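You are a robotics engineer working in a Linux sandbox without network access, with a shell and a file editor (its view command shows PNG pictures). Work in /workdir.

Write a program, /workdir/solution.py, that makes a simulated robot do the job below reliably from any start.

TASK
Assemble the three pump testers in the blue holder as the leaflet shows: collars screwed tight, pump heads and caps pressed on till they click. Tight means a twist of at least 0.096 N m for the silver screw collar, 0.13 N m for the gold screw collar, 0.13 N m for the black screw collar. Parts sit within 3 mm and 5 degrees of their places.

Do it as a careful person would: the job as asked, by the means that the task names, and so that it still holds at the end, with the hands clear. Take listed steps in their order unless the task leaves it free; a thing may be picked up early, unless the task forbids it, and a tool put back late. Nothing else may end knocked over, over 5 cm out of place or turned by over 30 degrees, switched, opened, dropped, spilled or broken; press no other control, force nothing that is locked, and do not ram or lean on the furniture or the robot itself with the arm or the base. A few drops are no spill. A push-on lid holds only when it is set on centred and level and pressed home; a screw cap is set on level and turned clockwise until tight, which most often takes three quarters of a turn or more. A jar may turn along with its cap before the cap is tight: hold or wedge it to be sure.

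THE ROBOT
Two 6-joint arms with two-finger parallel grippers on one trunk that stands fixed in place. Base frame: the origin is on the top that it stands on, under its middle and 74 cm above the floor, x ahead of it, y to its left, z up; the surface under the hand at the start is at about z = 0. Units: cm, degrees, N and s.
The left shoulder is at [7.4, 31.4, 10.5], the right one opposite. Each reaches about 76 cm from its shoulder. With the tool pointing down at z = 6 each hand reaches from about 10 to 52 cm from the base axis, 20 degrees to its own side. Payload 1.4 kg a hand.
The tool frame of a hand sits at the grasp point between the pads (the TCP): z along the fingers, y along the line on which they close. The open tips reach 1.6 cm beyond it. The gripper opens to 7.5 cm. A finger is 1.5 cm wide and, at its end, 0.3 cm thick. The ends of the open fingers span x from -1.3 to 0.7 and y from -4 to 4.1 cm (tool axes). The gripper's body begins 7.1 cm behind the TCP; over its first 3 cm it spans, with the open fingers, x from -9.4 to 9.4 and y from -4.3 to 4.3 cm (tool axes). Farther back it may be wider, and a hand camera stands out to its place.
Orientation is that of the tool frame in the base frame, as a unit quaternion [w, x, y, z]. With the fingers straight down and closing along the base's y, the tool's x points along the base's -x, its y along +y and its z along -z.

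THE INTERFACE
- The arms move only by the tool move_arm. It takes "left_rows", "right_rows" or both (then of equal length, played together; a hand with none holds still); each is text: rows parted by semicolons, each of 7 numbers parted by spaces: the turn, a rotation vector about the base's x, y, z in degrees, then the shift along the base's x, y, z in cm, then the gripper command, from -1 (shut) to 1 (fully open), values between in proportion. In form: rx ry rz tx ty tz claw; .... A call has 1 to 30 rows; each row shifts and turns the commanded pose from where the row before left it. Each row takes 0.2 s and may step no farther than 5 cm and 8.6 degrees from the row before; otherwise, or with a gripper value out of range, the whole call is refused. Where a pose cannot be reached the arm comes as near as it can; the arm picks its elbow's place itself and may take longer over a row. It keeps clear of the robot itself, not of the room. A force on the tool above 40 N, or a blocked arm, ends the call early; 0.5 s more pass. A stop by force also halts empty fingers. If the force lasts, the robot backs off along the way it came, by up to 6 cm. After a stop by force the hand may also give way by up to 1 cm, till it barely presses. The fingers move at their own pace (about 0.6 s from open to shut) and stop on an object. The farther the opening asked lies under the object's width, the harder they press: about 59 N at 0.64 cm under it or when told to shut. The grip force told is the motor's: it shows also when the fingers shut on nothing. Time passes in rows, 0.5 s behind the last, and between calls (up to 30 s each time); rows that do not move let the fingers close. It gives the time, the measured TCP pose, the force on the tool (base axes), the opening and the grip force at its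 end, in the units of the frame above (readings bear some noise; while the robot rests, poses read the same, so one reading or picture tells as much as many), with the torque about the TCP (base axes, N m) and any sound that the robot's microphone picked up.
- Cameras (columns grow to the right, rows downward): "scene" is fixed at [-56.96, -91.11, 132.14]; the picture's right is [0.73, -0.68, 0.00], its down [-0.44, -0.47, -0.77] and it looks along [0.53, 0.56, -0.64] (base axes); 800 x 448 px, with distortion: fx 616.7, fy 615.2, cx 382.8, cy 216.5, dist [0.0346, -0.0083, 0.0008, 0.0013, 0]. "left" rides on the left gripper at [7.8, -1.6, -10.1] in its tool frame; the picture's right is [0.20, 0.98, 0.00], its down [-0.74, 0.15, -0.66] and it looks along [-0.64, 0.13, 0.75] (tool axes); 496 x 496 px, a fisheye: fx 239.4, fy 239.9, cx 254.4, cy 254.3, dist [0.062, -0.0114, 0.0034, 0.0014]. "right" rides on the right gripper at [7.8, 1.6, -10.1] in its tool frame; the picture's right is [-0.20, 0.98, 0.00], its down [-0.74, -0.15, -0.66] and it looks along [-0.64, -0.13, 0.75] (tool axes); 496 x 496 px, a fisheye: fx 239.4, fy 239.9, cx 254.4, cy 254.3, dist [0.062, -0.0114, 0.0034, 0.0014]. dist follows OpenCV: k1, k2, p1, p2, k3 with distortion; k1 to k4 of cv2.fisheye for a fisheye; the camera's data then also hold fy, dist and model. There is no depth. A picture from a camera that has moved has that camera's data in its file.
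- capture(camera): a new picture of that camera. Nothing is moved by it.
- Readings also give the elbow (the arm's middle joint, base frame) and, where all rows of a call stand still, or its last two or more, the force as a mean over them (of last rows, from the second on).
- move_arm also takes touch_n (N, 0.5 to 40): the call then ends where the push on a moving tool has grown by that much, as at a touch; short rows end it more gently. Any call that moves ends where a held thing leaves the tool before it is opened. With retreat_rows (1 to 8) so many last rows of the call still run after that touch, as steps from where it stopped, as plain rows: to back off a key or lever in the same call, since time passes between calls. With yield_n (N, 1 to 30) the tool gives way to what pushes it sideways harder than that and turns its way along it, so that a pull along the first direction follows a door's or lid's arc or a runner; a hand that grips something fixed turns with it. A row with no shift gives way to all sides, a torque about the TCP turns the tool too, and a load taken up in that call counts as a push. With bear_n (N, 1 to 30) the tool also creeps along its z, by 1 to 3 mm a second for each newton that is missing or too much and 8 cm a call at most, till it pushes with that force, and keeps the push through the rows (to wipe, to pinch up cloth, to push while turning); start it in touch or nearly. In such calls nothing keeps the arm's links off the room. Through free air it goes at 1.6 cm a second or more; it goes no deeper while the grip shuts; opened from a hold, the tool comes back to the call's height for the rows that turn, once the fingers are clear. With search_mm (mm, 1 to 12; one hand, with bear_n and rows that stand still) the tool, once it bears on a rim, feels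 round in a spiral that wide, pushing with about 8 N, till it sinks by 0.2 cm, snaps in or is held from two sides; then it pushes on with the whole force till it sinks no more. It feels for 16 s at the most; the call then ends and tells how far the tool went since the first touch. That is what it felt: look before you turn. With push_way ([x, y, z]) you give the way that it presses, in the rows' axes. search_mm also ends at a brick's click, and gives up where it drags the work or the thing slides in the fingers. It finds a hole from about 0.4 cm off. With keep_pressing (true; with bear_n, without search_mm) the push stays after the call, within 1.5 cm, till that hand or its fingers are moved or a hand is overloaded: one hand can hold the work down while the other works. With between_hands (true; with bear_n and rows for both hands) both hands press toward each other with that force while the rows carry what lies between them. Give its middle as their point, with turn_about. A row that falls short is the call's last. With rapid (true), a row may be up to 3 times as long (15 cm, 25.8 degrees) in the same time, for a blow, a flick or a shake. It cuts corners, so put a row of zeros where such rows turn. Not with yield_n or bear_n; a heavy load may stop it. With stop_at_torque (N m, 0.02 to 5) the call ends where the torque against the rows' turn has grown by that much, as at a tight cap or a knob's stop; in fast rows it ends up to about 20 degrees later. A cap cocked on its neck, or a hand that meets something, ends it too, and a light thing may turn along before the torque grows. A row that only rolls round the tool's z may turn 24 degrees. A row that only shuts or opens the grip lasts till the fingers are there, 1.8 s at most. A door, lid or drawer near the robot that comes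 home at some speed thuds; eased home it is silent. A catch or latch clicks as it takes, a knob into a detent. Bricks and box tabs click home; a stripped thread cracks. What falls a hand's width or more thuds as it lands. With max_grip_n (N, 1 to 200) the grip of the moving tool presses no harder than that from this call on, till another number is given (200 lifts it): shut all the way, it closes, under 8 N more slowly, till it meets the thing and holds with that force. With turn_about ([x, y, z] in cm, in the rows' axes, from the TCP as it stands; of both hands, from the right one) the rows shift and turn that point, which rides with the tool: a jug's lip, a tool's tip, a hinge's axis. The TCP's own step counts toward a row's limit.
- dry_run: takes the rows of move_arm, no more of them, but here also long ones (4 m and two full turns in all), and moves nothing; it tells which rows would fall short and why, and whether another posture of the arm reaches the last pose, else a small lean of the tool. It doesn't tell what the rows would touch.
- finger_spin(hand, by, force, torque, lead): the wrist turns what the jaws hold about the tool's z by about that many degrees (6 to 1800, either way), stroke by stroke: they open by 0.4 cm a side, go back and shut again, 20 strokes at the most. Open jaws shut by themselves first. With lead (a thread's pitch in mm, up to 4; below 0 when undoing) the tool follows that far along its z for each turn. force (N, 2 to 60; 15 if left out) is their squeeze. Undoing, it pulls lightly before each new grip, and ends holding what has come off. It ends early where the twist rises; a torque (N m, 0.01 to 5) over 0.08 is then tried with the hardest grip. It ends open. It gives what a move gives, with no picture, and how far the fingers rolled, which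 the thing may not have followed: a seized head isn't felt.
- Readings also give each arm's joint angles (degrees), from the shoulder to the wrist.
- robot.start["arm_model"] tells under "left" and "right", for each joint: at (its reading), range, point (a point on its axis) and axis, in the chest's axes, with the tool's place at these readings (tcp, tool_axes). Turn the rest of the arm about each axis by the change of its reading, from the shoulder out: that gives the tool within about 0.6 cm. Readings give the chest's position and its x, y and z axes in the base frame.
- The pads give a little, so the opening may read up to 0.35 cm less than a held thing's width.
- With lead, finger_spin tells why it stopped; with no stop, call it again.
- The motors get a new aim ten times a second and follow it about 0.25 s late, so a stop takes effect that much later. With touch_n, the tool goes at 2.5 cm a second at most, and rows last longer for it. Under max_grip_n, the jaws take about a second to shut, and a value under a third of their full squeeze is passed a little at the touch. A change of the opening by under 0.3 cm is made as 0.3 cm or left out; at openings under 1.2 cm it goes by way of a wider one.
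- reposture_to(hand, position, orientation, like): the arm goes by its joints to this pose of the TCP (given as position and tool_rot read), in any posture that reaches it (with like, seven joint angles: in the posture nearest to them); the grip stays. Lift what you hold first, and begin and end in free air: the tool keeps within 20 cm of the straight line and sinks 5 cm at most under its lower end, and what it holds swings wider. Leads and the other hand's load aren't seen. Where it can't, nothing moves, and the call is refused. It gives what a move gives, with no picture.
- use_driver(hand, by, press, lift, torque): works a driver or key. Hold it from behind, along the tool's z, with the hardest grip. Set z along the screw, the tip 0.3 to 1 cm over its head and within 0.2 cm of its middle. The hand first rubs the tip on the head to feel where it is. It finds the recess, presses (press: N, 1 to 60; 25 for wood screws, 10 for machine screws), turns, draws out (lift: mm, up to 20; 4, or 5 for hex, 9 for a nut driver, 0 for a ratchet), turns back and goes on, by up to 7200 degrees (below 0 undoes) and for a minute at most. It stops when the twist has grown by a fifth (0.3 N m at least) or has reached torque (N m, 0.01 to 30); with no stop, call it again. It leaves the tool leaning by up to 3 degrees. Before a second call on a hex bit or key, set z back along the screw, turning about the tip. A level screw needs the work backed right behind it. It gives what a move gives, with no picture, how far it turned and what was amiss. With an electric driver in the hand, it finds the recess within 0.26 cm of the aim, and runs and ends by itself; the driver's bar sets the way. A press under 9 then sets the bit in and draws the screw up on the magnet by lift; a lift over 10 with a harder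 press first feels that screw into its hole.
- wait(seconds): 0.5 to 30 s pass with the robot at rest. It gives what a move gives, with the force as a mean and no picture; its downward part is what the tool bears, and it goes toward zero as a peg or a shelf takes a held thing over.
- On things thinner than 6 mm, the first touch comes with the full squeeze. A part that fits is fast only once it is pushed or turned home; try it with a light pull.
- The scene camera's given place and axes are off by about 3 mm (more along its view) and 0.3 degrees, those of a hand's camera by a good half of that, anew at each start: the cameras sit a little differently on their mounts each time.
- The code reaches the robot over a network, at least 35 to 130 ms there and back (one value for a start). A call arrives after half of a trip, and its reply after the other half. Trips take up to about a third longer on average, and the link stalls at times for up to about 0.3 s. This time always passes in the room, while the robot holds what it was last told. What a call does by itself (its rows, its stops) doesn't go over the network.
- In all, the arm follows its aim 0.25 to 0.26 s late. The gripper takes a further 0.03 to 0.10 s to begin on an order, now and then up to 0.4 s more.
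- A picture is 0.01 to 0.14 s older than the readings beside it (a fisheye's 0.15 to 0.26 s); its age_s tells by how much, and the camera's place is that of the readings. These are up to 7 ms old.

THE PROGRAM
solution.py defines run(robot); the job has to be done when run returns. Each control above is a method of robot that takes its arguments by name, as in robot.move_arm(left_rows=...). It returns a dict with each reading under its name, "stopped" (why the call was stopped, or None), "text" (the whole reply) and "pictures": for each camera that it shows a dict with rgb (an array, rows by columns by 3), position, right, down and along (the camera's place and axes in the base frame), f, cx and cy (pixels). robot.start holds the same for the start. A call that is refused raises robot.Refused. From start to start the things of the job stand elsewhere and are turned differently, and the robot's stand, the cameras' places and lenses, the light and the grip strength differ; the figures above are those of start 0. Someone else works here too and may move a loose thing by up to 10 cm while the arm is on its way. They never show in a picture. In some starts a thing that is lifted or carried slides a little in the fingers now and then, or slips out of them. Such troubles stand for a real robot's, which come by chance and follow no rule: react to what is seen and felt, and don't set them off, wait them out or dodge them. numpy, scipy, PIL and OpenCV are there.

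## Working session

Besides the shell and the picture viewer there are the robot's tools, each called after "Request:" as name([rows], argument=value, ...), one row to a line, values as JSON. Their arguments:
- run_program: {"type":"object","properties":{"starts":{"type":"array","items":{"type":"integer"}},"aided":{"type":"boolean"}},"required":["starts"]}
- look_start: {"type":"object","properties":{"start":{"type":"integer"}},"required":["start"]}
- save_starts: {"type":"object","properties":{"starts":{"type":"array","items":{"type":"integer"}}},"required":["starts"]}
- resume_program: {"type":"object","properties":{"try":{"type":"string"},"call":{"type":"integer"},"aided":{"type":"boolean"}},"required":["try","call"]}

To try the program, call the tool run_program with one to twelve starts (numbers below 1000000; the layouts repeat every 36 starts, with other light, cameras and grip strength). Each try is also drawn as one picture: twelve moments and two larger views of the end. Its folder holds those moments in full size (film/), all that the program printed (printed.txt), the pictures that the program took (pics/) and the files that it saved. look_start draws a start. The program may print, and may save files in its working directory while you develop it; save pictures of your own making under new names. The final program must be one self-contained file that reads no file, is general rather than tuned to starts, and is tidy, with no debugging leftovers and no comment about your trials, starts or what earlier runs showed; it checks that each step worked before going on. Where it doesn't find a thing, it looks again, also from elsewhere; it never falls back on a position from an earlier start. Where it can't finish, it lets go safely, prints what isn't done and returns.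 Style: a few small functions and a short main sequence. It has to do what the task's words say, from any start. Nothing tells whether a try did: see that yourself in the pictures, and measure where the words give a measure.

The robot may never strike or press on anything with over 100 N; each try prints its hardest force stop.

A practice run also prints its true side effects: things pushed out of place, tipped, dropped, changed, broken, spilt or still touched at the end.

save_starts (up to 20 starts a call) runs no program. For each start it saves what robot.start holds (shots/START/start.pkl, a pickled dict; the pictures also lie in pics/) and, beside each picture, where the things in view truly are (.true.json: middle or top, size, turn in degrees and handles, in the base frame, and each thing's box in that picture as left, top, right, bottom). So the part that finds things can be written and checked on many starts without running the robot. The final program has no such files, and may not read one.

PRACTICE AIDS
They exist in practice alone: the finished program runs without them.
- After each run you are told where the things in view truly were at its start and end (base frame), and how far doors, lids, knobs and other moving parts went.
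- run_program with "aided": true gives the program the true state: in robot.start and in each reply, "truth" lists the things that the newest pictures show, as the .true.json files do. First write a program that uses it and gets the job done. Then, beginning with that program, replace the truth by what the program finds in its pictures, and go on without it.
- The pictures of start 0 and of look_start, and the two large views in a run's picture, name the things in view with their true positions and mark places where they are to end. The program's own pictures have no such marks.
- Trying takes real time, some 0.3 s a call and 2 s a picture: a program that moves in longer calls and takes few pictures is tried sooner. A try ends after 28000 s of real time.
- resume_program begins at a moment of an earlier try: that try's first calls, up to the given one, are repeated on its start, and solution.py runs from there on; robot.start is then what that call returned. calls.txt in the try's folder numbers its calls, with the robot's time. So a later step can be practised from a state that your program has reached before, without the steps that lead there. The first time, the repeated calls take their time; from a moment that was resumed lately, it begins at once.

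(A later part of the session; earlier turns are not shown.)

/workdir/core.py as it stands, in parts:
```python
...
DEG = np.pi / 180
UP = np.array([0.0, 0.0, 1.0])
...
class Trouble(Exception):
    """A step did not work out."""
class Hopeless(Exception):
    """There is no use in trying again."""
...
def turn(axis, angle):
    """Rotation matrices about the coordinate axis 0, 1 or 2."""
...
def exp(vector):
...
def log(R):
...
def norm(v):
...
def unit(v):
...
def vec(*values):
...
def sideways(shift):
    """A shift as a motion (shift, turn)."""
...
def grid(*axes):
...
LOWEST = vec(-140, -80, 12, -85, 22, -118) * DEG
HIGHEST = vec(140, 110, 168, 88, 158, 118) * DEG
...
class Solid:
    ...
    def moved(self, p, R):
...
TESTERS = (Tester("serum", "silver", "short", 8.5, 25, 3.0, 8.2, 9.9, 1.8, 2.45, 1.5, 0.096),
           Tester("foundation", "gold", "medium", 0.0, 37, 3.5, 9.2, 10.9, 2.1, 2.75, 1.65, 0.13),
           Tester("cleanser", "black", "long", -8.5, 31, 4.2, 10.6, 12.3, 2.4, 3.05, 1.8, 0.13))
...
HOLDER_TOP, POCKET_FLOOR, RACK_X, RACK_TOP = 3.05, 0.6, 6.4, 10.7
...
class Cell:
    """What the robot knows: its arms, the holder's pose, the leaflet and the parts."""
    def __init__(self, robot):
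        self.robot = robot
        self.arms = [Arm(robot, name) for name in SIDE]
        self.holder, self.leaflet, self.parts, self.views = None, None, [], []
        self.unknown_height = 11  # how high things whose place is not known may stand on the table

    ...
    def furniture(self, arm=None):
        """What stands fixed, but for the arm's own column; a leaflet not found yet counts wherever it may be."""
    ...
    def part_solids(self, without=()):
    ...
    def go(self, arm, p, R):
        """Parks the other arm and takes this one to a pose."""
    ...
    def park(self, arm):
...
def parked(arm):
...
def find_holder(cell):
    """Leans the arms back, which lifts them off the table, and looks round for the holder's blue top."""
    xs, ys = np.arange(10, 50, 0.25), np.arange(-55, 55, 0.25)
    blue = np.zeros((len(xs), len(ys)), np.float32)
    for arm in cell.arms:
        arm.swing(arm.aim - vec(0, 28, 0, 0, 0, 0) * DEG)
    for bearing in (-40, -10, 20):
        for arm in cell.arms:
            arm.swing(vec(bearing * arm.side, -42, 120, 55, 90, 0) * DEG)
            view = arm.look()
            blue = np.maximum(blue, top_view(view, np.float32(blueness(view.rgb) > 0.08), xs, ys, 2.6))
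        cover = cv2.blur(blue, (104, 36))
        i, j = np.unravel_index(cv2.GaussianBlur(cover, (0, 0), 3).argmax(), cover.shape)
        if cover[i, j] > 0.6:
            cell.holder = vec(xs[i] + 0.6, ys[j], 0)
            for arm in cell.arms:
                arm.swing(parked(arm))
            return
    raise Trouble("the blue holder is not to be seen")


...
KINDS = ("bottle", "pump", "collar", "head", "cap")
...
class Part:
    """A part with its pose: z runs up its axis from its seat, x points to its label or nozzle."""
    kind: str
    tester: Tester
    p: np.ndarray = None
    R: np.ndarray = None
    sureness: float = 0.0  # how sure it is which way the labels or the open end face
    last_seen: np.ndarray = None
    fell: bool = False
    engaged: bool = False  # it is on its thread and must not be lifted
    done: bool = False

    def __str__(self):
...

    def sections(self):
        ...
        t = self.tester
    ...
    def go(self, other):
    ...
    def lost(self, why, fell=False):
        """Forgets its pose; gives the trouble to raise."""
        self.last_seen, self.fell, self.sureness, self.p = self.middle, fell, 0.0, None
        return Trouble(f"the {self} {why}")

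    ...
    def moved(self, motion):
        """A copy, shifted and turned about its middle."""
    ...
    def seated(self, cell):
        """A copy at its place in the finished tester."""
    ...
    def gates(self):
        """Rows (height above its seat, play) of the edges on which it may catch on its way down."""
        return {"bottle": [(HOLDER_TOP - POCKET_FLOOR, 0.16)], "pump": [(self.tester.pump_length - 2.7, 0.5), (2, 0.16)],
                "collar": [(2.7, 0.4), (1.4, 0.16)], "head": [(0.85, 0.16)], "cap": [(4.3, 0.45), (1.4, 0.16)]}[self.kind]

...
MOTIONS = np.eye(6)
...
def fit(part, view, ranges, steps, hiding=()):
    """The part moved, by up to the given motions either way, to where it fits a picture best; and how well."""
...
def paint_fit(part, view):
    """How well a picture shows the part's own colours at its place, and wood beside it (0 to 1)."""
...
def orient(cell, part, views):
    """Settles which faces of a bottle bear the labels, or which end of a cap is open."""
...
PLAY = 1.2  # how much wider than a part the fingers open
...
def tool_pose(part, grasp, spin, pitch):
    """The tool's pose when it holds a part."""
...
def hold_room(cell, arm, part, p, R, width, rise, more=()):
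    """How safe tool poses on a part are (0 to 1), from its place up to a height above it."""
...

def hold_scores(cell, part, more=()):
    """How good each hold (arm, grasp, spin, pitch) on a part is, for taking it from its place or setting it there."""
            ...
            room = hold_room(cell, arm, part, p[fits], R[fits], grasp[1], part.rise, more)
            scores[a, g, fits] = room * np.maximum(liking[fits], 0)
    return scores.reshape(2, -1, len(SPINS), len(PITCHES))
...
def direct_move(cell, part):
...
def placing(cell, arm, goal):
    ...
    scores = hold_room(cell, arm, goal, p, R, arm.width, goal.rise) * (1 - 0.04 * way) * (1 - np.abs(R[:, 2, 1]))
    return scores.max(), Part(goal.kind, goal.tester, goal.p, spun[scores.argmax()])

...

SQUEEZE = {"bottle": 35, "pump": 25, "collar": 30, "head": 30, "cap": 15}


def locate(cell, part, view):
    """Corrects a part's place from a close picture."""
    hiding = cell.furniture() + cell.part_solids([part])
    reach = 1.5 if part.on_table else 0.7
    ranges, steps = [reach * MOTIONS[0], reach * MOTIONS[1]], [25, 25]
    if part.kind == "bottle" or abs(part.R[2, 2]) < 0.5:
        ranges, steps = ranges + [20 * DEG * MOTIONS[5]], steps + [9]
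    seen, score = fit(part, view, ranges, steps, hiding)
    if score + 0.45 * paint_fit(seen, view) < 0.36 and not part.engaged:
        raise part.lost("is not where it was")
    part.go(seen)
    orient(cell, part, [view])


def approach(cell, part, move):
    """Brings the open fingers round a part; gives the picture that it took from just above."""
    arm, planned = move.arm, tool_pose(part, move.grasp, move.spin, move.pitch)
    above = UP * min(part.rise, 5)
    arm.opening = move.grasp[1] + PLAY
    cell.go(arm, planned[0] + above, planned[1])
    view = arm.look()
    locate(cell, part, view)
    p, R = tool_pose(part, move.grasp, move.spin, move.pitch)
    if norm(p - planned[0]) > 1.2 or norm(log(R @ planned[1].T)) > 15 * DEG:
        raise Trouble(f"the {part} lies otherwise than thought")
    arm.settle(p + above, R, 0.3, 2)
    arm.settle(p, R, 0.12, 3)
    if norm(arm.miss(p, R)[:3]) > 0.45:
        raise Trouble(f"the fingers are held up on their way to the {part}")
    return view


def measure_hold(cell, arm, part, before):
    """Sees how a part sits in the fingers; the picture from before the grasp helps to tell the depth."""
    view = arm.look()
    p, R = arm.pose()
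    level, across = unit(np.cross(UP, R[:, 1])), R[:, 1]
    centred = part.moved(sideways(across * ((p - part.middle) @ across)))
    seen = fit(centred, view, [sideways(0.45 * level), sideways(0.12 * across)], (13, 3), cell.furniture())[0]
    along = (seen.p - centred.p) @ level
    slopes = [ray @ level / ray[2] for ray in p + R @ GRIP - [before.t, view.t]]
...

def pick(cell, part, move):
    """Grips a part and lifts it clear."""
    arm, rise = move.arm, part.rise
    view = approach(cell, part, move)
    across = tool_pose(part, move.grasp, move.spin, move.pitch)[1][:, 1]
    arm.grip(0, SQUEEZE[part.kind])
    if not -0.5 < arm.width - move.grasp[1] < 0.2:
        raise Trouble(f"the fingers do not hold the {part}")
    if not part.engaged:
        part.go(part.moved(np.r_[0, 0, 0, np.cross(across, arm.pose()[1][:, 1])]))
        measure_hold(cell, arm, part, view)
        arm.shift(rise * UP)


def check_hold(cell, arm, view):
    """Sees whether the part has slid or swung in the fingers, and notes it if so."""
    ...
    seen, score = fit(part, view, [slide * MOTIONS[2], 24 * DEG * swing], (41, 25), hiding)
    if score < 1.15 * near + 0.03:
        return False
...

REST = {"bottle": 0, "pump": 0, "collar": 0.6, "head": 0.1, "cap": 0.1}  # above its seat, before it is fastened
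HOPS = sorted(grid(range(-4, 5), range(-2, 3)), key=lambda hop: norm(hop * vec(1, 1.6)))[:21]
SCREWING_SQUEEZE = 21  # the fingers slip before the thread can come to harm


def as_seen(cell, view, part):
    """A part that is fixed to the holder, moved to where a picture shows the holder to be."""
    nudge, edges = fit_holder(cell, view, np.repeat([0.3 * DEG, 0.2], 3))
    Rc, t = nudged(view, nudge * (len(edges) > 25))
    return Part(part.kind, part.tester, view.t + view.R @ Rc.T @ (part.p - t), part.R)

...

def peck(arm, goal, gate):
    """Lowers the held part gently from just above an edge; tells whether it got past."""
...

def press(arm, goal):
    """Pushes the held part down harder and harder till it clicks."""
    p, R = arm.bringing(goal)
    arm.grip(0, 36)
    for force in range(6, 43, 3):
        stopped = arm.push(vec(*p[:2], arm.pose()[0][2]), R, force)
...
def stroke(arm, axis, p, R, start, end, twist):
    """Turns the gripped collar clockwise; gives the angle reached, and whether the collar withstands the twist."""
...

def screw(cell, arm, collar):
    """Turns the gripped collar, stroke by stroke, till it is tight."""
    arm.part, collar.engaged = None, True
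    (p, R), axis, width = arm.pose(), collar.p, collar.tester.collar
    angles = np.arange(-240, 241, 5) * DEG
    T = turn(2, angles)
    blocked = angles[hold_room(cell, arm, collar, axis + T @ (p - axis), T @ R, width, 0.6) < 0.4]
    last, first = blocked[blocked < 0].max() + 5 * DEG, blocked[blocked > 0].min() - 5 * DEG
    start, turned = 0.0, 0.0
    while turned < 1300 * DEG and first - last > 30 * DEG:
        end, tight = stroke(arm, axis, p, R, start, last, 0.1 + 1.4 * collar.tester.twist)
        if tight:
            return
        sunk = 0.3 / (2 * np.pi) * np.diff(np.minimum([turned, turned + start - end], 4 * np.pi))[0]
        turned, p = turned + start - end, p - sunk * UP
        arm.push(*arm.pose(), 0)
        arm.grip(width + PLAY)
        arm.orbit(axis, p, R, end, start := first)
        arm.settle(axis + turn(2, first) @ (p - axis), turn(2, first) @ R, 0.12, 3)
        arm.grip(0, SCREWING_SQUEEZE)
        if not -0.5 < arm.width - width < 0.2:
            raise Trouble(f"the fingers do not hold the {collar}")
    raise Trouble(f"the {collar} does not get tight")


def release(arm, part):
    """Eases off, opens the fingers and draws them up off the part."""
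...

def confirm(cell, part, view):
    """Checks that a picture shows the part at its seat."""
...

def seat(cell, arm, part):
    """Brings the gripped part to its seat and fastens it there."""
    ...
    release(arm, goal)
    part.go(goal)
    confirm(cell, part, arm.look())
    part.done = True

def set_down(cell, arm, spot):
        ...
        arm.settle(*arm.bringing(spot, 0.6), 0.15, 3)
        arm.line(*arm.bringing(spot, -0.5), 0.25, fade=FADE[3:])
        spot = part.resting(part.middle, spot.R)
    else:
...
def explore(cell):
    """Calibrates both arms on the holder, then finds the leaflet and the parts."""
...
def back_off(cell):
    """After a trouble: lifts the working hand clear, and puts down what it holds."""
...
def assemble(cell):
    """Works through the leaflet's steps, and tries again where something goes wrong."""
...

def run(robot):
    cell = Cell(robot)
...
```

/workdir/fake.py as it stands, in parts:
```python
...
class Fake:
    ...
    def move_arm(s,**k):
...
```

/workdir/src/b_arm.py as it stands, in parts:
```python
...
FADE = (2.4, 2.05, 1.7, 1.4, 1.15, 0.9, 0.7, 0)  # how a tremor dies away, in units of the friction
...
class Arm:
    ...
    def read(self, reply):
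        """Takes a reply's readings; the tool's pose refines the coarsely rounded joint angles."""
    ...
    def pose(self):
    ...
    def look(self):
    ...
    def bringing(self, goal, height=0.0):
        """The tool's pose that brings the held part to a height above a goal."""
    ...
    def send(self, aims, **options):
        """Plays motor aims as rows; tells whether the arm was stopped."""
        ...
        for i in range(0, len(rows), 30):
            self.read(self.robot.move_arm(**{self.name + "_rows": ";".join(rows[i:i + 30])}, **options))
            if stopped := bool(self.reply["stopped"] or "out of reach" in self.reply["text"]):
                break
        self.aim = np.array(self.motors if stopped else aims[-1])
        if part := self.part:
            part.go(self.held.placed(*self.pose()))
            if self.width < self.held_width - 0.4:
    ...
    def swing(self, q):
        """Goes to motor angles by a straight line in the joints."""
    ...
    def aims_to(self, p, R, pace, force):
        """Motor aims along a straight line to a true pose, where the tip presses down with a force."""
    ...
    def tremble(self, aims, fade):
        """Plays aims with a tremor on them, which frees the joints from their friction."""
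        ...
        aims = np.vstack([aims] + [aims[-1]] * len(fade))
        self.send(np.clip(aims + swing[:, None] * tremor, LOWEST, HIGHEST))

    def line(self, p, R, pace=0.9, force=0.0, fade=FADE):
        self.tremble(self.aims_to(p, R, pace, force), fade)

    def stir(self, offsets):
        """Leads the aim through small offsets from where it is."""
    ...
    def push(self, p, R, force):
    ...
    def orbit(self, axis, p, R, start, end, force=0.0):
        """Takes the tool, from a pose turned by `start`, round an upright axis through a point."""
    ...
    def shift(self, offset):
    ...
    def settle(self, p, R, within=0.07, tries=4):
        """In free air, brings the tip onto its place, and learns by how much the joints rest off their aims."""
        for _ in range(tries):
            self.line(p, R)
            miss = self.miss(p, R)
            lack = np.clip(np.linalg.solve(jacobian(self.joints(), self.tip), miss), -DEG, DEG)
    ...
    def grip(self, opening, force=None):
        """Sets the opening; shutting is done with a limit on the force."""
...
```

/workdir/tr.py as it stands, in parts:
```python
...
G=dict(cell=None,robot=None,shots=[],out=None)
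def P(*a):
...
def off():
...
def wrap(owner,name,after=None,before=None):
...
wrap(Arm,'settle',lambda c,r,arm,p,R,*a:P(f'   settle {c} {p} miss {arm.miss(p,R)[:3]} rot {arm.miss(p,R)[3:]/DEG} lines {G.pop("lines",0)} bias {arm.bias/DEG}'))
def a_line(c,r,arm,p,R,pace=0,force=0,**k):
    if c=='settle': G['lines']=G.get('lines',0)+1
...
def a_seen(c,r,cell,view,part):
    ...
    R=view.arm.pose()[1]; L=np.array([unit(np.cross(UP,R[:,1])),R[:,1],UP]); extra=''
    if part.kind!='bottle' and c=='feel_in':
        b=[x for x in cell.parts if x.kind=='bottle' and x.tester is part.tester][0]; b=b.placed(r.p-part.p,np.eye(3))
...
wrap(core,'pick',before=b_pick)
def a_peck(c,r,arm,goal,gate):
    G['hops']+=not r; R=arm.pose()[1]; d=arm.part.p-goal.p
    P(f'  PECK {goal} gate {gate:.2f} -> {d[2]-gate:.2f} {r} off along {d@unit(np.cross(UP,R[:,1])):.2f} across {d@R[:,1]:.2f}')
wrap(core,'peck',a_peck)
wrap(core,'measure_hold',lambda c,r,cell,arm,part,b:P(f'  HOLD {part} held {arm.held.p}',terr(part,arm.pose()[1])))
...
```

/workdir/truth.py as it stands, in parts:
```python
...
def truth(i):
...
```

```bash
cd /workdir && python3 - <<'E'
def sub(f,*pairs):
    s=open(f).read()
    for a,b in pairs:
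        assert s.count(a)==1,(f,a,s.count(a))
        s=s.replace(a,b)
    open(f,'w').write(s)
sub('src/b_arm.py',
('''        self.send(np.clip(aims + swing[:, None] * tremor, LOWEST, HIGHEST))''','''        return self.send(np.clip(aims + swing[:, None] * tremor, LOWEST, HIGHEST))'''),
('''        self.tremble(self.aims_to(p, R, pace, force), fade)''','''        return self.tremble(self.aims_to(p, R, pace, force), fade)'''),
('''            self.line(p, R)
            miss = self.miss(p, R)''','''            if self.line(p, R):
                break
            miss = self.miss(p, R)'''),
('''            self.read(self.robot.move_arm(**{self.name + "_rows": ";".join(rows[i:i + 30])}, **options))
''','''            try:
                self.read(self.robot.move_arm(**{self.name + "_rows": ";".join(rows[i:i + 30])}, **options))
            except self.robot.Refused as refusal:
                self.aim = np.array(aims[i - 1] if i else self.aim)
                raise Trouble(f"a move was refused: {refusal}") from refusal
'''))
sub('src/c_cell.py',
('''        self.unknown_height = 11''','''        self.tried = []  # rows (part's name, arm, tool's place, tool's axes) of the holds used so far
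        self.unknown_height = 11'''),
('''            cell.holder = vec(xs[i] + 0.6, ys[j], 0)
            for arm in cell.arms:
                arm.swing(parked(arm))
            return
    raise Trouble("the blue holder is not to be seen")''','''            cell.holder = vec(xs[i] + 0.6, ys[j], 0)
            break
    for arm in cell.arms:
        arm.swing(parked(arm))
    if cell.holder is None:
        raise Hopeless("the blue holder is not to be seen")'''))
sub('src/d_parts.py',
('''    done: bool = False
''','''    turned: float = 0.0  # how far it has been screwed on
    done: bool = False
'''),
('''        self.last_seen, self.fell, self.sureness, self.p = self.middle, fell, 0.0, None
''','''        self.last_seen, self.fell, self.p = self.middle, fell, None
        self.sureness, self.engaged, self.turned = 0.0, False, 0.0
'''),
('''        """Rows (height above its seat, play) of the edges on which it may catch on its way down."""
        return {"bottle": [(HOLDER_TOP - POCKET_FLOOR, 0.16)], "pump": [(self.tester.pump_length - 2.7, 0.5), (2, 0.16)],
                "collar": [(2.7, 0.4), (1.4, 0.16)], "head": [(0.85, 0.16)], "cap": [(4.3, 0.45), (1.4, 0.16)]}[self.kind]''',
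'''        """Rows (height above its seat, free drop below, play) of the edges on which it may catch on its way down."""
        return {"bottle": [(HOLDER_TOP - POCKET_FLOOR, 2.4, 0.2)], "pump": [(self.tester.pump_length - 2.7, 2, 0.5), (2, 2, 0.2)],
                "collar": [(2.7, 1.3, 0.45), (1.4, 0.8, 0.45)], "head": [(0.85, 0.75, 0.45)],
                "cap": [(4.3, 2, 0.45), (1.4, 1.3, 0.45)]}[self.kind]'''))
sub('src/f_plan.py',
('''def hold_scores(''','''def novelty(cell, arm, part, p, R):
    """A factor that counts against tool poses like those in which the part has given trouble."""
    factor = np.ones(len(p))
    for name, other, p0, R0 in cell.tried:
        if name == str(part) and other is arm:
            factor *= 1 - 0.4 * np.exp(-(norm(log(R @ R0.T)) / (20 * DEG)) ** 2) * (norm(p - p0) < 3)
    return factor


def hold_scores('''),
('''room * np.maximum(liking[fits], 0)''','''room * np.maximum(liking[fits], 0) * novelty(cell, arm, part, p[fits], R[fits])'''),
('''    return scores.max(), Part(''','''    scores *= novelty(cell, arm, goal, p, R)
    return scores.max(), Part('''))
s=open('src/g_skills.py').read()
def between(s,a,b,new):
    i=s.index(a); j=s.index(b,i) if b else len(s); return s[:i]+new+s[j:]
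s=s.replace('''SQUEEZE = {"bottle": 35, "pump": 25, "collar": 30, "head": 30, "cap": 15}''','''SQUEEZE = {"bottle": 35, "pump": 25, "collar": 55, "head": 55, "cap": 15}''')
s=between(s,'def locate(','def measure_hold(','''def locate(cell, part, view):
    """Corrects a part's place from a close picture; tells whether the picture shows it."""
    hiding = cell.furniture() + cell.part_solids([part])
    reach = 1.5 if part.on_table else 0.7
    ranges, steps = [reach * MOTIONS[0], reach * MOTIONS[1]], [25, 25]
    if part.kind == "bottle" or abs(part.R[2, 2]) < 0.5:
        ranges, steps = ranges + [20 * DEG * MOTIONS[5]], steps + [9]
    seen, score = fit(part, view, ranges, steps, hiding)
    if score + 0.45 * paint_fit(seen, view) < 0.36:
        return False
    part.go(seen)
    orient(cell, part, [view])
    return True


def hover(cell, part, move, height):
    """Takes the open fingers over a part; gives the tool's pose for the grasp."""
    p, R = tool_pose(part, move.grasp, move.spin, move.pitch)
    cell.tried.append((str(part), move.arm, p, R))
    move.arm.opening = move.grasp[1] + PLAY
    cell.go(move.arm, p + height * UP, R)
    return p, R


def approach(cell, part, move):
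    """Brings the open fingers round a part; gives the picture from just above, and whether it showed the part."""
    arm, height = move.arm, min(part.rise, 5)
    planned = hover(cell, part, move, height)
    view = arm.look()
    if not (seen := locate(cell, part, view)) and part.on_table:
        raise part.lost("is not where it was")
    p, R = tool_pose(part, move.grasp, move.spin, move.pitch)
    if norm(p - planned[0]) > 1.2 or norm(log(R @ planned[1].T)) > 15 * DEG:
        raise Trouble(f"the {part} lies otherwise than thought")
    arm.settle(p + height * UP, R, 0.3, 2)
    arm.settle(p, R, 0.12, 3)
    if norm(arm.miss(p, R)[:3]) > 0.45:
        raise Trouble(f"the fingers are held up on their way to the {part}")
    return view, seen


''')
s=between(s,'def pick(','def check_hold(','''def pick(cell, part, move):
    """Grips a part and lifts it clear."""
    arm, rise = move.arm, part.rise
    view, seen = approach(cell, part, move)
    across = tool_pose(part, move.grasp, move.spin, move.pitch)[1][:, 1]
    arm.grip(0, SQUEEZE[part.kind])
    if not -0.5 < arm.width - move.grasp[1] < 0.2:
        raise Trouble(f"the fingers do not hold the {part}") if seen else part.lost("is gone", fell=True)
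    if not part.engaged:
        part.go(part.moved(np.r_[0, 0, 0, np.cross(across, arm.pose()[1][:, 1])]))
        measure_hold(cell, arm, part, view)
        arm.shift(rise * UP)


''')
s=s.replace("if score < 1.15 * near + 0.03:","if score < max(1.15 * near + 0.03, 0.28):")
s=between(s,'REST = {','def as_seen','''REST = {"bottle": 0, "pump": 0, "collar": 0.6, "head": 0.1, "cap": 0.1}  # above its seat, before it is fastened
HOPS = sorted(grid(range(-4, 5), range(-2, 3)), key=lambda hop: norm(hop * vec(1, 1.6)))[:21]
COIL = np.arange(57) / 14
SPIRAL = (0.2 + 0.12 * COIL)[:, None] * (COIL > 0)[:, None] * turn(2, 2 * np.pi * COIL)[..., 0]
STIRS = [SPIRAL[k + 1:k + 15] - SPIRAL[k] for k in range(0, 56, 14)]
TOUCH = 2.5
SCREWING_SQUEEZE = 21  # the fingers slip before the thread can come to harm


''')
s=between(s,'def peck(','def press(','''def lower(arm, goal, floor):
    """Lowers the held part over a goal till it rests on something or gets to a floor; gives its height."""
    height, before = (arm.part.p - goal.p)[2], np.inf
    while floor < height < before - 0.25:
        arm.line(*arm.bringing(goal, height - 0.1), 0.25, TOUCH, FADE[4:])
        height, before = (arm.part.p - goal.p)[2], height
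    return height


def peck(arm, goal, gate, drop):
    """Lands the held part from just above an edge, and rubs a light part round on it; gives the spot where it ends."""
    arm.settle(*arm.bringing(goal, gate + 0.5))
    floor = gate - 0.5 * drop - 0.35
    height = landed = lower(arm, goal, floor)
    for offsets in STIRS if goal.kind in KINDS[2:] else ():
        if height < floor or height < min(landed - 0.4, gate - 0.4 * drop):
            break
        arm.stir(offsets)
        goal = goal.moved(sideways((arm.part.p - goal.p) * vec(1, 1, 0)))
        height = (arm.part.p - goal.p)[2]
        if height < landed - 0.25:
            height = lower(arm, goal, floor)
    return goal


def feel_in(cell, arm, goal, gate, drop, play):
    """Gets the held part past an edge, trying ever farther to the side; gives the goal as it was felt."""
    upright = arm.bringing(goal)[1]
    arm.settle(*arm.bringing(goal, gate + 0.5), 0.3, 2)
    seen = as_seen(cell, arm.look(), goal)
    for k, hop in enumerate(HOPS[:7] if play > 0.3 else HOPS):
        aim = peck(arm, seen.moved(sideways(play * hop @ [np.cross(UP, upright[:, 1]), upright[:, 1]])), gate, drop)
        if play > 0.3 or k % 3 == 2 or (arm.part.p - aim.p)[2] < gate - drop / 2:
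            check_hold(cell, arm, arm.look())
        if (arm.part.p - aim.p)[2] < gate - drop / 2:
            return aim
        if norm(log(arm.bringing(goal)[1] @ upright.T)) > 8 * DEG:
            raise Trouble(f"the {goal} has tilted in the fingers")
        arm.line(*arm.bringing(aim, gate + 0.5), fade=[0])
    raise Trouble(f"the {goal} does not go in")


def insert(cell, arm, goal):
    """Lowers the held part till it rests in its seat; gives the seat as it was felt."""
    rest = REST[goal.kind]
    cell.tried.append((str(goal), arm, *arm.bringing(goal)))
    arm.grip(0, max(SQUEEZE[goal.kind], 36))
    for gate in goal.gates():
        felt = feel_in(cell, arm, goal, *gate)
    if lower(arm, felt, rest - 0.5) > rest + 0.45:
        arm.line(*arm.bringing(felt, rest), 0.5, 8)
    if (arm.part.p - felt.p)[2] > rest + 0.9:
        raise Trouble(f"the {goal} does not go all the way down")
    return felt


''')
s=s.replace('''    p, R = arm.bringing(goal)
    arm.grip(0, 36)
''','''    p, R = arm.bringing(goal)
''')
s=between(s,'def screw(','def release(','''def screw(cell, arm, collar):
    """Turns the gripped collar, stroke by stroke, till it is tight; a stop that comes early is tried again."""
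    arm.part, collar.engaged = None, True
    (p, R), axis, width = arm.pose(), collar.p, collar.tester.collar
    angles = np.arange(-240, 241, 5) * DEG
    T = turn(2, angles)
    blocked = angles[hold_room(cell, arm, collar, axis + T @ (p - axis), T @ R, width, 0.6) < 0.4]
    last, first = blocked[blocked < 0].max() + 5 * DEG, blocked[blocked > 0].min() - 5 * DEG
    start, stops, limit = 0.0, 0, collar.turned + 1300 * DEG
    while collar.turned < limit and first - last > 30 * DEG:
        arm.grip(0, SCREWING_SQUEEZE + np.clip(collar.turned - 14.5, 0, 6))
        if not -0.5 < arm.width - width < 0.2:
            raise Trouble(f"the fingers do not hold the {collar}")
        end, tight = stroke(arm, axis, p, R, start, last, 0.1 + 1.4 * collar.tester.twist)
        sunk = 0.3 / (2 * np.pi) * np.diff(np.minimum(collar.turned + vec(0, start - end), 4 * np.pi))[0]
        collar.turned, p, stops = collar.turned + start - end, p - sunk * UP, tight * (stops + 1)
        if stops > (0 if collar.turned > 650 * DEG else 2):
            return
        arm.push(*arm.pose(), 0)
        arm.grip(width + PLAY)
        arm.orbit(axis, p, R, end, start := first)
        arm.settle(axis + turn(2, first) @ (p - axis), turn(2, first) @ R, 0.12, 3)
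    raise Trouble(f"the {collar} does not get tight")


''')
s=between(s,'def confirm(','def seat(','''def confirm(cell, arm, part):
    """Checks that the part shows at its seat, if need be from other sides."""
    for _ in range(4):
        view = arm.look()
        ranges, hiding = [0.5 * MOTIONS[2], sideways(0.2 * view.R[:, 0])], cell.furniture() + cell.part_solids([part])
        seen, score = fit(as_seen(cell, view, part), view, ranges, (11, 5), hiding)
        if score > 0.26 and score + 0.45 * paint_fit(seen, view) > 0.37:
            return
        move = direct_move(cell, part)
        hover(cell, part, move, min(part.rise, 4))
        arm = move.arm
    raise part.lost("does not show at its seat", fell=True)


''')
s=s.replace('''    part.go(goal)
    confirm(cell, part, arm.look())
''','''    part.go(goal)
    confirm(cell, arm, part)
''')
s=s.replace('''        arm.line(*arm.bringing(spot, -0.5), 0.25, fade=FADE[3:])
''','''        lower(arm, spot, -1.5)
''')
open('src/g_skills.py','w').write(s)
s=open('src/h_main.py').read()
s=between(s,'def run(',None,'''def wind_up(cell):
    """Puts down what is still held, and parks both arms."""
    for _ in range(3):
        try:
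            back_off(cell)
            for arm in cell.arms:
                cell.park(arm)
            return
        except Trouble as trouble:
            print(f"While clearing the hands: {trouble}.")


def run(robot):
    cell = Cell(robot)
    cell.parts = [Part(kind, tester) for kind in KINDS for tester in TESTERS]
    try:
        explore(cell)
        assemble(cell)
    except (Trouble, Hopeless) as trouble:
        print(f"Stopping: {trouble}.")
    wind_up(cell)
    left = [str(part) for part in cell.parts if not part.done]
    print("Not done: " + ", ".join(left) if left else "All three testers are assembled.")
''')
open('src/h_main.py','w').write(s)
sub('tr.py',
('''def a_peck(c,r,arm,goal,gate):
    G['hops']+=not r; R=arm.pose()[1]; d=arm.part.p-goal.p
    P(f'  PECK {goal} gate {gate:.2f} -> {d[2]-gate:.2f} {r} off along {d@unit(np.cross(UP,R[:,1])):.2f} across {d@R[:,1]:.2f}')
wrap(core,'peck',a_peck)''',
'''def rel(arm):
    part=arm.part; x=G['robot'].truth.get(aid.name(part))
    if not x: return ''
    R=arm.pose()[1]; L=np.array([unit(np.cross(UP,R[:,1])),R[:,1],UP])
    return f'TRUE {L@(np.array(x["centre"])-off()-part.seated(G["cell"]).middle)} tilt {x["tilt"]}'+(' OLD' if x['n']<G['robot'].n-1 else '')
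def a_peck(c,r,arm,goal,gate,drop):
    R=arm.pose()[1]; d=arm.part.p-goal.p; ok=d[2]<gate-drop/2; G['hops']+=not ok
    P(f'  PECK {goal} gate {gate:.2f} -> {d[2]-gate:.2f} {ok} stirs {G.pop("stirs",0)} off along {d@unit(np.cross(UP,R[:,1])):.2f} across {d@R[:,1]:.2f}',rel(arm))
wrap(core,'peck',a_peck)
def a_stir(c,r,arm,o): G['stirs']=G.get('stirs',0)+1; P('   stir',arm.part.p,rel(arm))
wrap(Arm,'stir',a_stir)
wrap(core,'lower',lambda c,r,arm,goal,floor:P(f'   lower {c} -> {r:.2f}',rel(arm)))'''),
("def a_line(c,r,arm,p,R,pace=0,force=0,**k):","def a_line(c,r,arm,p,R,pace=0,force=0,*a,**k):"),
("if part.kind!='bottle' and c=='feel_in':","if 0:"))
E
sh build.sh; python3 -c "
import core,numpy as np
np.set_printoptions(precision=2,suppress=True)
print(core.STIRS[0][:4],core.STIRS[-1].shape,core.SPIRAL[-1])"; cat dev_solution.py; cp dev_solution.py solution.py
```

```text
[[ 0.19  0.09  0.  ]
 [ 0.14  0.17  0.  ]
 [ 0.05  0.22  0.  ]
 [-0.05  0.23  0.  ]] (14, 3) [ 0.68 -0.    0.  ]
import sys;sys.path.insert(0,'/workdir')
import core,tr
run=tr.guard(core.run)
```

Request:
run_program(starts=[44,67,62,42], aided=true)

```text
start 44: the program ran to its end; ended at 355 s after 213 calls; force stops 0; side effects: none; picture: runs/027_start44/film.png
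truly, at the start (base frame, cm): serum tester bottle middle [23.7, -30.2, 4.1], turned 106.0 degrees; short dip tube pump middle [38.0, 23.0, 8.5], turned -90.0 degrees; foundation tester bottle middle [24.4, -15.4, 4.6], turned 154.0 degrees; medium dip tube pump middle [38.0, 35.0, 8.0], turned -90.0 degrees; cleanser tester bottle middle [16.4, -46.8, 5.3], turned 94.0 degrees; long dip tube pump middle [38.0, 29.0, 7.3], turned -90.0 degrees; silver screw collar middle [19.0, -36.6, 0.9], turned 144.0 degrees; silver pump head middle [13.8, 33.4, 0.8], turned 65.0 degrees; silver rimmed cap middle [21.6, 14.8, 1.4], turned -132.0 degrees; gold screw collar middle [40.0, -10.9, 0.9], turned 102.0 degrees; gold pump head middle [13.1, 21.5, 0.8], turned 108.0 degrees; gold rimmed cap middle [14.9, 0.9, 1.6], turned -13.0 degrees; black screw collar middle [15.9, -11.7, 0.9], turned -18.0 degrees; black pump head middle [23.4, 32.3, 0.8], turned -111.0 degrees; black rimmed cap middle [31.9, -39.1, 1.8], turned 144.0 degrees; tester leaflet middle [54.1, -23.4, 13.3], turned -90.0 degrees
truly, at the end (base frame, cm): serum tester bottle middle [23.7, -30.2, 4.1], turned 106.0 degrees; short dip tube pump middle [38.0, 23.0, 8.5], turned -90.0 degrees; foundation tester bottle middle [24.4, -15.4, 4.6], turned 154.0 degrees; medium dip tube pump middle [38.0, 35.0, 8.0], turned -90.0 degrees; cleanser tester bottle middle [16.4, -46.8, 5.3], turned 94.0 degrees; long dip tube pump middle [38.0, 29.0, 7.3], turned -90.0 degrees; silver screw collar middle [19.0, -36.6, 0.9], turned 144.0 degrees; silver pump head middle [13.8, 33.4, 0.8], turned 65.0 degrees; silver rimmed cap middle [21.6, 14.8, 1.4], turned -132.0 degrees; gold screw collar middle [40.0, -10.9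, 0.9], turned 102.0 degrees; gold pump head middle [13.1, 21.5, 0.8], turned 108.0 degrees; gold rimmed cap middle [14.9, 0.9, 1.6], turned -13.0 degrees; black screw collar middle [15.9, -11.7, 0.9], turned -18.0 degrees; black pump head middle [23.4, 32.3, 0.8], turned -111.0 degrees; black rimmed cap middle [31.9, -39.1, 1.8], turned 144.0 degrees; tester leaflet middle [54.1, -23.4, 13.3], turned -90.0 degrees
truly, parts that move: brown shipping carton back top flap turns from 90 (shut) to 0 (open) degrees: 0 at the start, 0 to 0 on the way, 0 at the end; brown shipping carton left top flap turns from 90 (shut) to 0 (open) degrees: 0 at the start, 0 to 0 on the way, 0 at the end; brown shipping carton front top flap turns from 90 (shut) to 0 (open) degrees: 0 at the start, 0 to 0 on the way, 0 at the end
[210 346] Stopping: the foundation bottle is not to be found.
[213 355] Not done: serum bottle, foundation bottle, cleanser bottle, serum pump, foundation pump, cleanser pump, serum collar, foundation collar, cleanser collar, serum head, foundation head, cleanser head, serum cap, foundation cap, cleanser cap
[213 355] cpu 50

start 67: the program ran to its end; ended at 1514 s after 898 calls; force stops 1, the hardest at 40 N; side effects: none; picture: runs/027_start67/film.png
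truly, at the start (base frame, cm): serum tester bottle middle [16.8, -20.3, 4.1], turned -163.0 degrees; short dip tube pump middle [38.0, 43.0, 8.5], turned -90.0 degrees; foundation tester bottle middle [15.4, 5.1, 4.6], turned -149.0 degrees; medium dip tube pump middle [38.0, 55.0, 8.0], turned -90.0 degrees; cleanser tester bottle middle [26.5, -0.4, 5.3], turned 115.0 degrees; long dip tube pump middle [38.0, 49.0, 7.3], turned -90.0 degrees; silver screw collar middle [34.3, -8.3, 0.9], turned -130.0 degrees; silver pump head middle [17.8, 32.5, 0.8], turned 70.0 degrees; silver rimmed cap middle [17.3, 16.5, 1.4], turned -56.0 degrees; gold screw collar middle [6.6, -7.1, 0.9], turned -112.0 degrees; gold pump head middle [36.2, 66.7, 0.8], turned 57.0 degrees; gold rimmed cap middle [22.7, 38.0, 1.6], turned -87.0 degrees; black screw collar middle [35.3, -2.9, 0.9], turned -85.0 degrees; black pump head middle [12.9, 26.7, 0.8], turned -108.0 degrees; black rimmed cap middle [23.9, 9.6, 1.8], turned 166.0 degrees; carton leaflet middle [50.6, 41.0, 13.3], turned 90.0 degrees
truly, at the end (base frame, cm): serum tester bottle middle [31.6, 26.5, 4.7], turned -90.0 degrees; short dip tube pump middle [31.6, 26.5, 6.5], turned -137.0 degrees; foundation tester bottle middle [31.7, 18.0, 5.2], turned -90.0 degrees; medium dip tube pump middle [31.7, 18.0, 6.9], turned -155.0 degrees; cleanser tester bottle middle [31.6, 9.5, 5.9], turned 88.0 degrees; long dip tube pump middle [31.6, 9.5, 7.6], turned -170.0 degrees; silver screw collar middle [31.6, 26.5, 8.4], turned -81.0 degrees; silver pump head middle [31.6, 26.5, 11.4], turned 43.0 degrees; silver rimmed cap middle [17.3, 16.5, 1.4], turned -56.0 degrees; gold screw collar middle [31.7, 18.0, 9.4], turned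 158.0 degrees; gold pump head middle [31.7, 18.0, 12.4], turned -19.0 degrees; gold rimmed cap middle [22.7, 38.0, 1.6], turned -87.0 degrees; black screw collar middle [31.6, 9.5, 10.8], turned -95.0 degrees; black pump head middle [12.7, 26.5, 0.8], turned -107.0 degrees; black rimmed cap middle [23.9, 9.6, 1.8], turned 166.0 degrees; carton leaflet middle [50.6, 41.0, 13.3], turned 90.0 degrees
truly, parts that move: brown shipping carton back top flap turns from 90 (shut) to 0 (open) degrees: 0 at the start, 0 to 0 on the way, 0 at the end; brown shipping carton left top flap turns from 90 (shut) to 0 (open) degrees: 0 at the start, 0 to 0 on the way, 0 at the end
[821 1357] Trying again: the serum head does not click.
[879 1463] Trying again: the right arm was stopped on its way: None.
[882 1471] Trying again: the right arm was stopped on its way: None.
[889 1484] Trying again: the fingers are held up on their way to the cleanser head.
[892 1494] Trying again: the right arm was stopped on its way: None.
[895 1504] Trying again: the right arm was stopped on its way: None.
[898 1514] Trying again: the right arm was stopped on its way: None.
[898 1514] DEV ABORT
[898 1514] fbo1 cbo1 sbo1 spu0 fpu0 cpu0 sco0 cco0 fco0 fhe0 she0 cpu 84

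start 62: the program ran to its end; ended at 2685 s after 1490 calls; force stops 1, the hardest at 40 N; side effects: pt collar foundation is still touched; pt head foundation is still touched; picture: runs/027_start62/film.png
truly, at the start (base frame, cm): serum tester bottle middle [23.3, -3.5, 4.1], turned -11.0 degrees; short dip tube pump middle [38.0, 43.0, 8.5], turned -90.0 degrees; foundation tester bottle middle [12.6, -8.6, 4.6], turned 76.0 degrees; medium dip tube pump middle [38.0, 55.0, 8.0], turned -90.0 degrees; cleanser tester bottle middle [36.5, -4.7, 5.3], turned -144.0 degrees; long dip tube pump middle [38.0, 49.0, 7.3], turned -90.0 degrees; silver screw collar middle [34.7, -15.7, 0.9], turned -122.0 degrees; silver pump head middle [11.4, 23.7, 0.8], turned 169.0 degrees; silver rimmed cap middle [19.5, 30.7, 1.4], turned -161.0 degrees; gold screw collar middle [15.7, 11.4, 0.9], turned 78.0 degrees; gold pump head middle [15.3, 46.4, 0.8], turned 96.0 degrees; gold rimmed cap middle [20.3, 20.6, 1.6], turned 40.0 degrees; black screw collar middle [17.7, -18.1, 0.9], turned -41.0 degrees; black pump head middle [23.0, 40.8, 0.8], turned -46.0 degrees; black rimmed cap middle [27.8, -20.2, 1.8], turned 173.0 degrees; tester leaflet middle [51.7, -2.8, 13.3], turned -90.0 degrees
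truly, at the end (base frame, cm): serum tester bottle middle [31.6, 26.5, 4.7], turned 87.0 degrees; short dip tube pump middle [31.6, 26.5, 6.5], turned -158.0 degrees; foundation tester bottle middle [31.6, 18.0, 5.2], turned 89.0 degrees; medium dip tube pump middle [31.6, 18.0, 6.9], turned -78.0 degrees; cleanser tester bottle middle [31.6, 9.5, 5.9], turned -92.0 degrees; long dip tube pump middle [31.6, 9.5, 7.6], turned 43.0 degrees; silver screw collar middle [31.6, 26.5, 8.4], turned -83.0 degrees; silver pump head middle [11.4, 23.7, 0.8], turned 169.0 degrees; silver rimmed cap middle [19.5, 30.7, 1.4], turned -161.0 degrees; gold screw collar middle [31.6, 18.0, 9.4], turned 99.0 degrees; gold pump head middle [31.0, 19.7, 11.1], turned 12.0 degrees; gold rimmed cap middle [20.3, 20.6, 1.6], turned 40.0 degrees; black screw collar middle [31.6, 9.5, 10.8], turned 71.0 degrees; black pump head middle [23.0, 40.8, 0.8], turned -46.0 degrees; black rimmed cap middle [27.8, -20.2, 1.8], turned 173.0 degrees; carton leaflet middle [50.9, 41.0, 13.3], turned 90.0 degrees
truly, parts that move: brown shipping carton left wall turns from 90 (shut) to 0 (open) degrees: 2 at the start, 2 to 2 on the way, 2 at the end; brown shipping carton back top flap turns from 90 (shut) to 0 (open) degrees: 0 at the start, 0 to 0 on the way, 0 at the end
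[261 491] Trying again: the serum bottle does not go in.
[456 867] Trying again: the foundation bottle does not go in.
[915 1704] Trying again: the foundation pump has tilted in the fingers.
[935 1738] Trying again: the foundation pump has tilted in the fingers.
[1490 2685] Trying again: the foundation head does not click.
[1490 2685] DEV ABORT
[1490 2685] cbo11 sbo18 fbo15 spu0 cpu0 fpu0 fco1 cco0 sco1 cpu 57

start 42: the program ran to its end; ended at 1498 s after 850 calls; force stops 0; side effects: none; picture: runs/027_start42/film.png
truly, at the start (base frame, cm): serum tester bottle middle [26.8, -8.1, 4.1], turned -91.0 degrees; short dip tube pump middle [33.0, 38.0, 8.5], turned -90.0 degrees; foundation tester bottle middle [15.7, -29.5, 4.6], turned 4.0 degrees; medium dip tube pump middle [33.0, 50.0, 8.0], turned -90.0 degrees; cleanser tester bottle middle [17.4, -11.5, 5.3], turned -152.0 degrees; long dip tube pump middle [33.0, 44.0, 7.3], turned -90.0 degrees; silver screw collar middle [23.7, -16.8, 0.9], turned 126.0 degrees; silver pump head middle [33.0, 18.7, 0.8], turned -5.0 degrees; silver rimmed cap middle [16.6, 0.3, 1.4], turned -160.0 degrees; gold screw collar middle [12.0, 16.2, 0.9], turned -86.0 degrees; gold pump head middle [18.4, 15.3, 0.8], turned 51.0 degrees; gold rimmed cap middle [25.4, 56.3, 1.6], turned -172.0 degrees; black screw collar middle [34.6, -0.9, 0.9], turned 162.0 degrees; black pump head middle [13.2, 24.9, 0.8], turned 177.0 degrees; black rimmed cap middle [33.0, 7.8, 1.8], turned -114.0 degrees; tester leaflet middle [49.3, -13.3, 13.3], turned -91.0 degrees
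truly, at the end (base frame, cm): serum tester bottle middle [19.0, -10.8, 1.5], turned -132.0 degrees; short dip tube pump middle [17.3, -9.4, 1.4], turned -132.0 degrees; foundation tester bottle middle [26.6, 13.0, 5.2], turned 88.0 degrees; medium dip tube pump middle [26.6, 13.0, 6.9], turned -169.0 degrees; cleanser tester bottle middle [26.6, 4.5, 5.9], turned -89.0 degrees; long dip tube pump middle [26.6, 4.4, 7.6], turned -163.0 degrees; silver screw collar middle [15.8, -8.0, 1.5], turned 48.0 degrees; silver pump head middle [33.0, 18.7, 0.8], turned -5.0 degrees; silver rimmed cap middle [16.6, 0.3, 1.4], turned -160.0 degrees; gold screw collar middle [26.6, 13.0, 9.4], turned -66.0 degrees; gold pump head middle [18.4, 15.3, 0.8], turned 51.0 degrees; gold rimmed cap middle [25.4, 56.3, 1.6], turned -172.0 degrees; black screw collar middle [26.6, 4.5, 10.8], turned 137.0 degrees; black pump head middle [13.2, 24.9, 0.8], turned 177.0 degrees; black rimmed cap middle [33.0, 7.8, 1.8], turned -114.0 degrees; tester leaflet middle [49.3, -13.3, 13.3], turned -91.0 degrees
truly, parts that move: brown shipping carton left top flap turns from 90 (shut) to 0 (open) degrees: 0 at the start, 0 to 0 on the way, 0 at the end; brown shipping carton front top flap turns from 90 (shut) to 0 (open) degrees: 0 at the start, 0 to 0 on the way, 0 at the end
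[165 284] Trying again: the foundation bottle lies otherwise than thought.
[543 989] Trying again: the serum collar does not go in.
[784 1391] Trying again: the serum collar is not where it was.
[845 1479] Trying again: no way to take hold of the serum collar.
[847 1489] Trying again: no way to take hold of the serum collar.
[849 1494] Trying again: no way to take hold of the serum collar.
[850 1498] Trying again: no way to take hold of the serum collar.
[850 1498] DEV ABORT
[850 1498] sbo0 cbo0 fbo12 spu0 fpu0 cpu1 fco0 cco0 cpu 80
```

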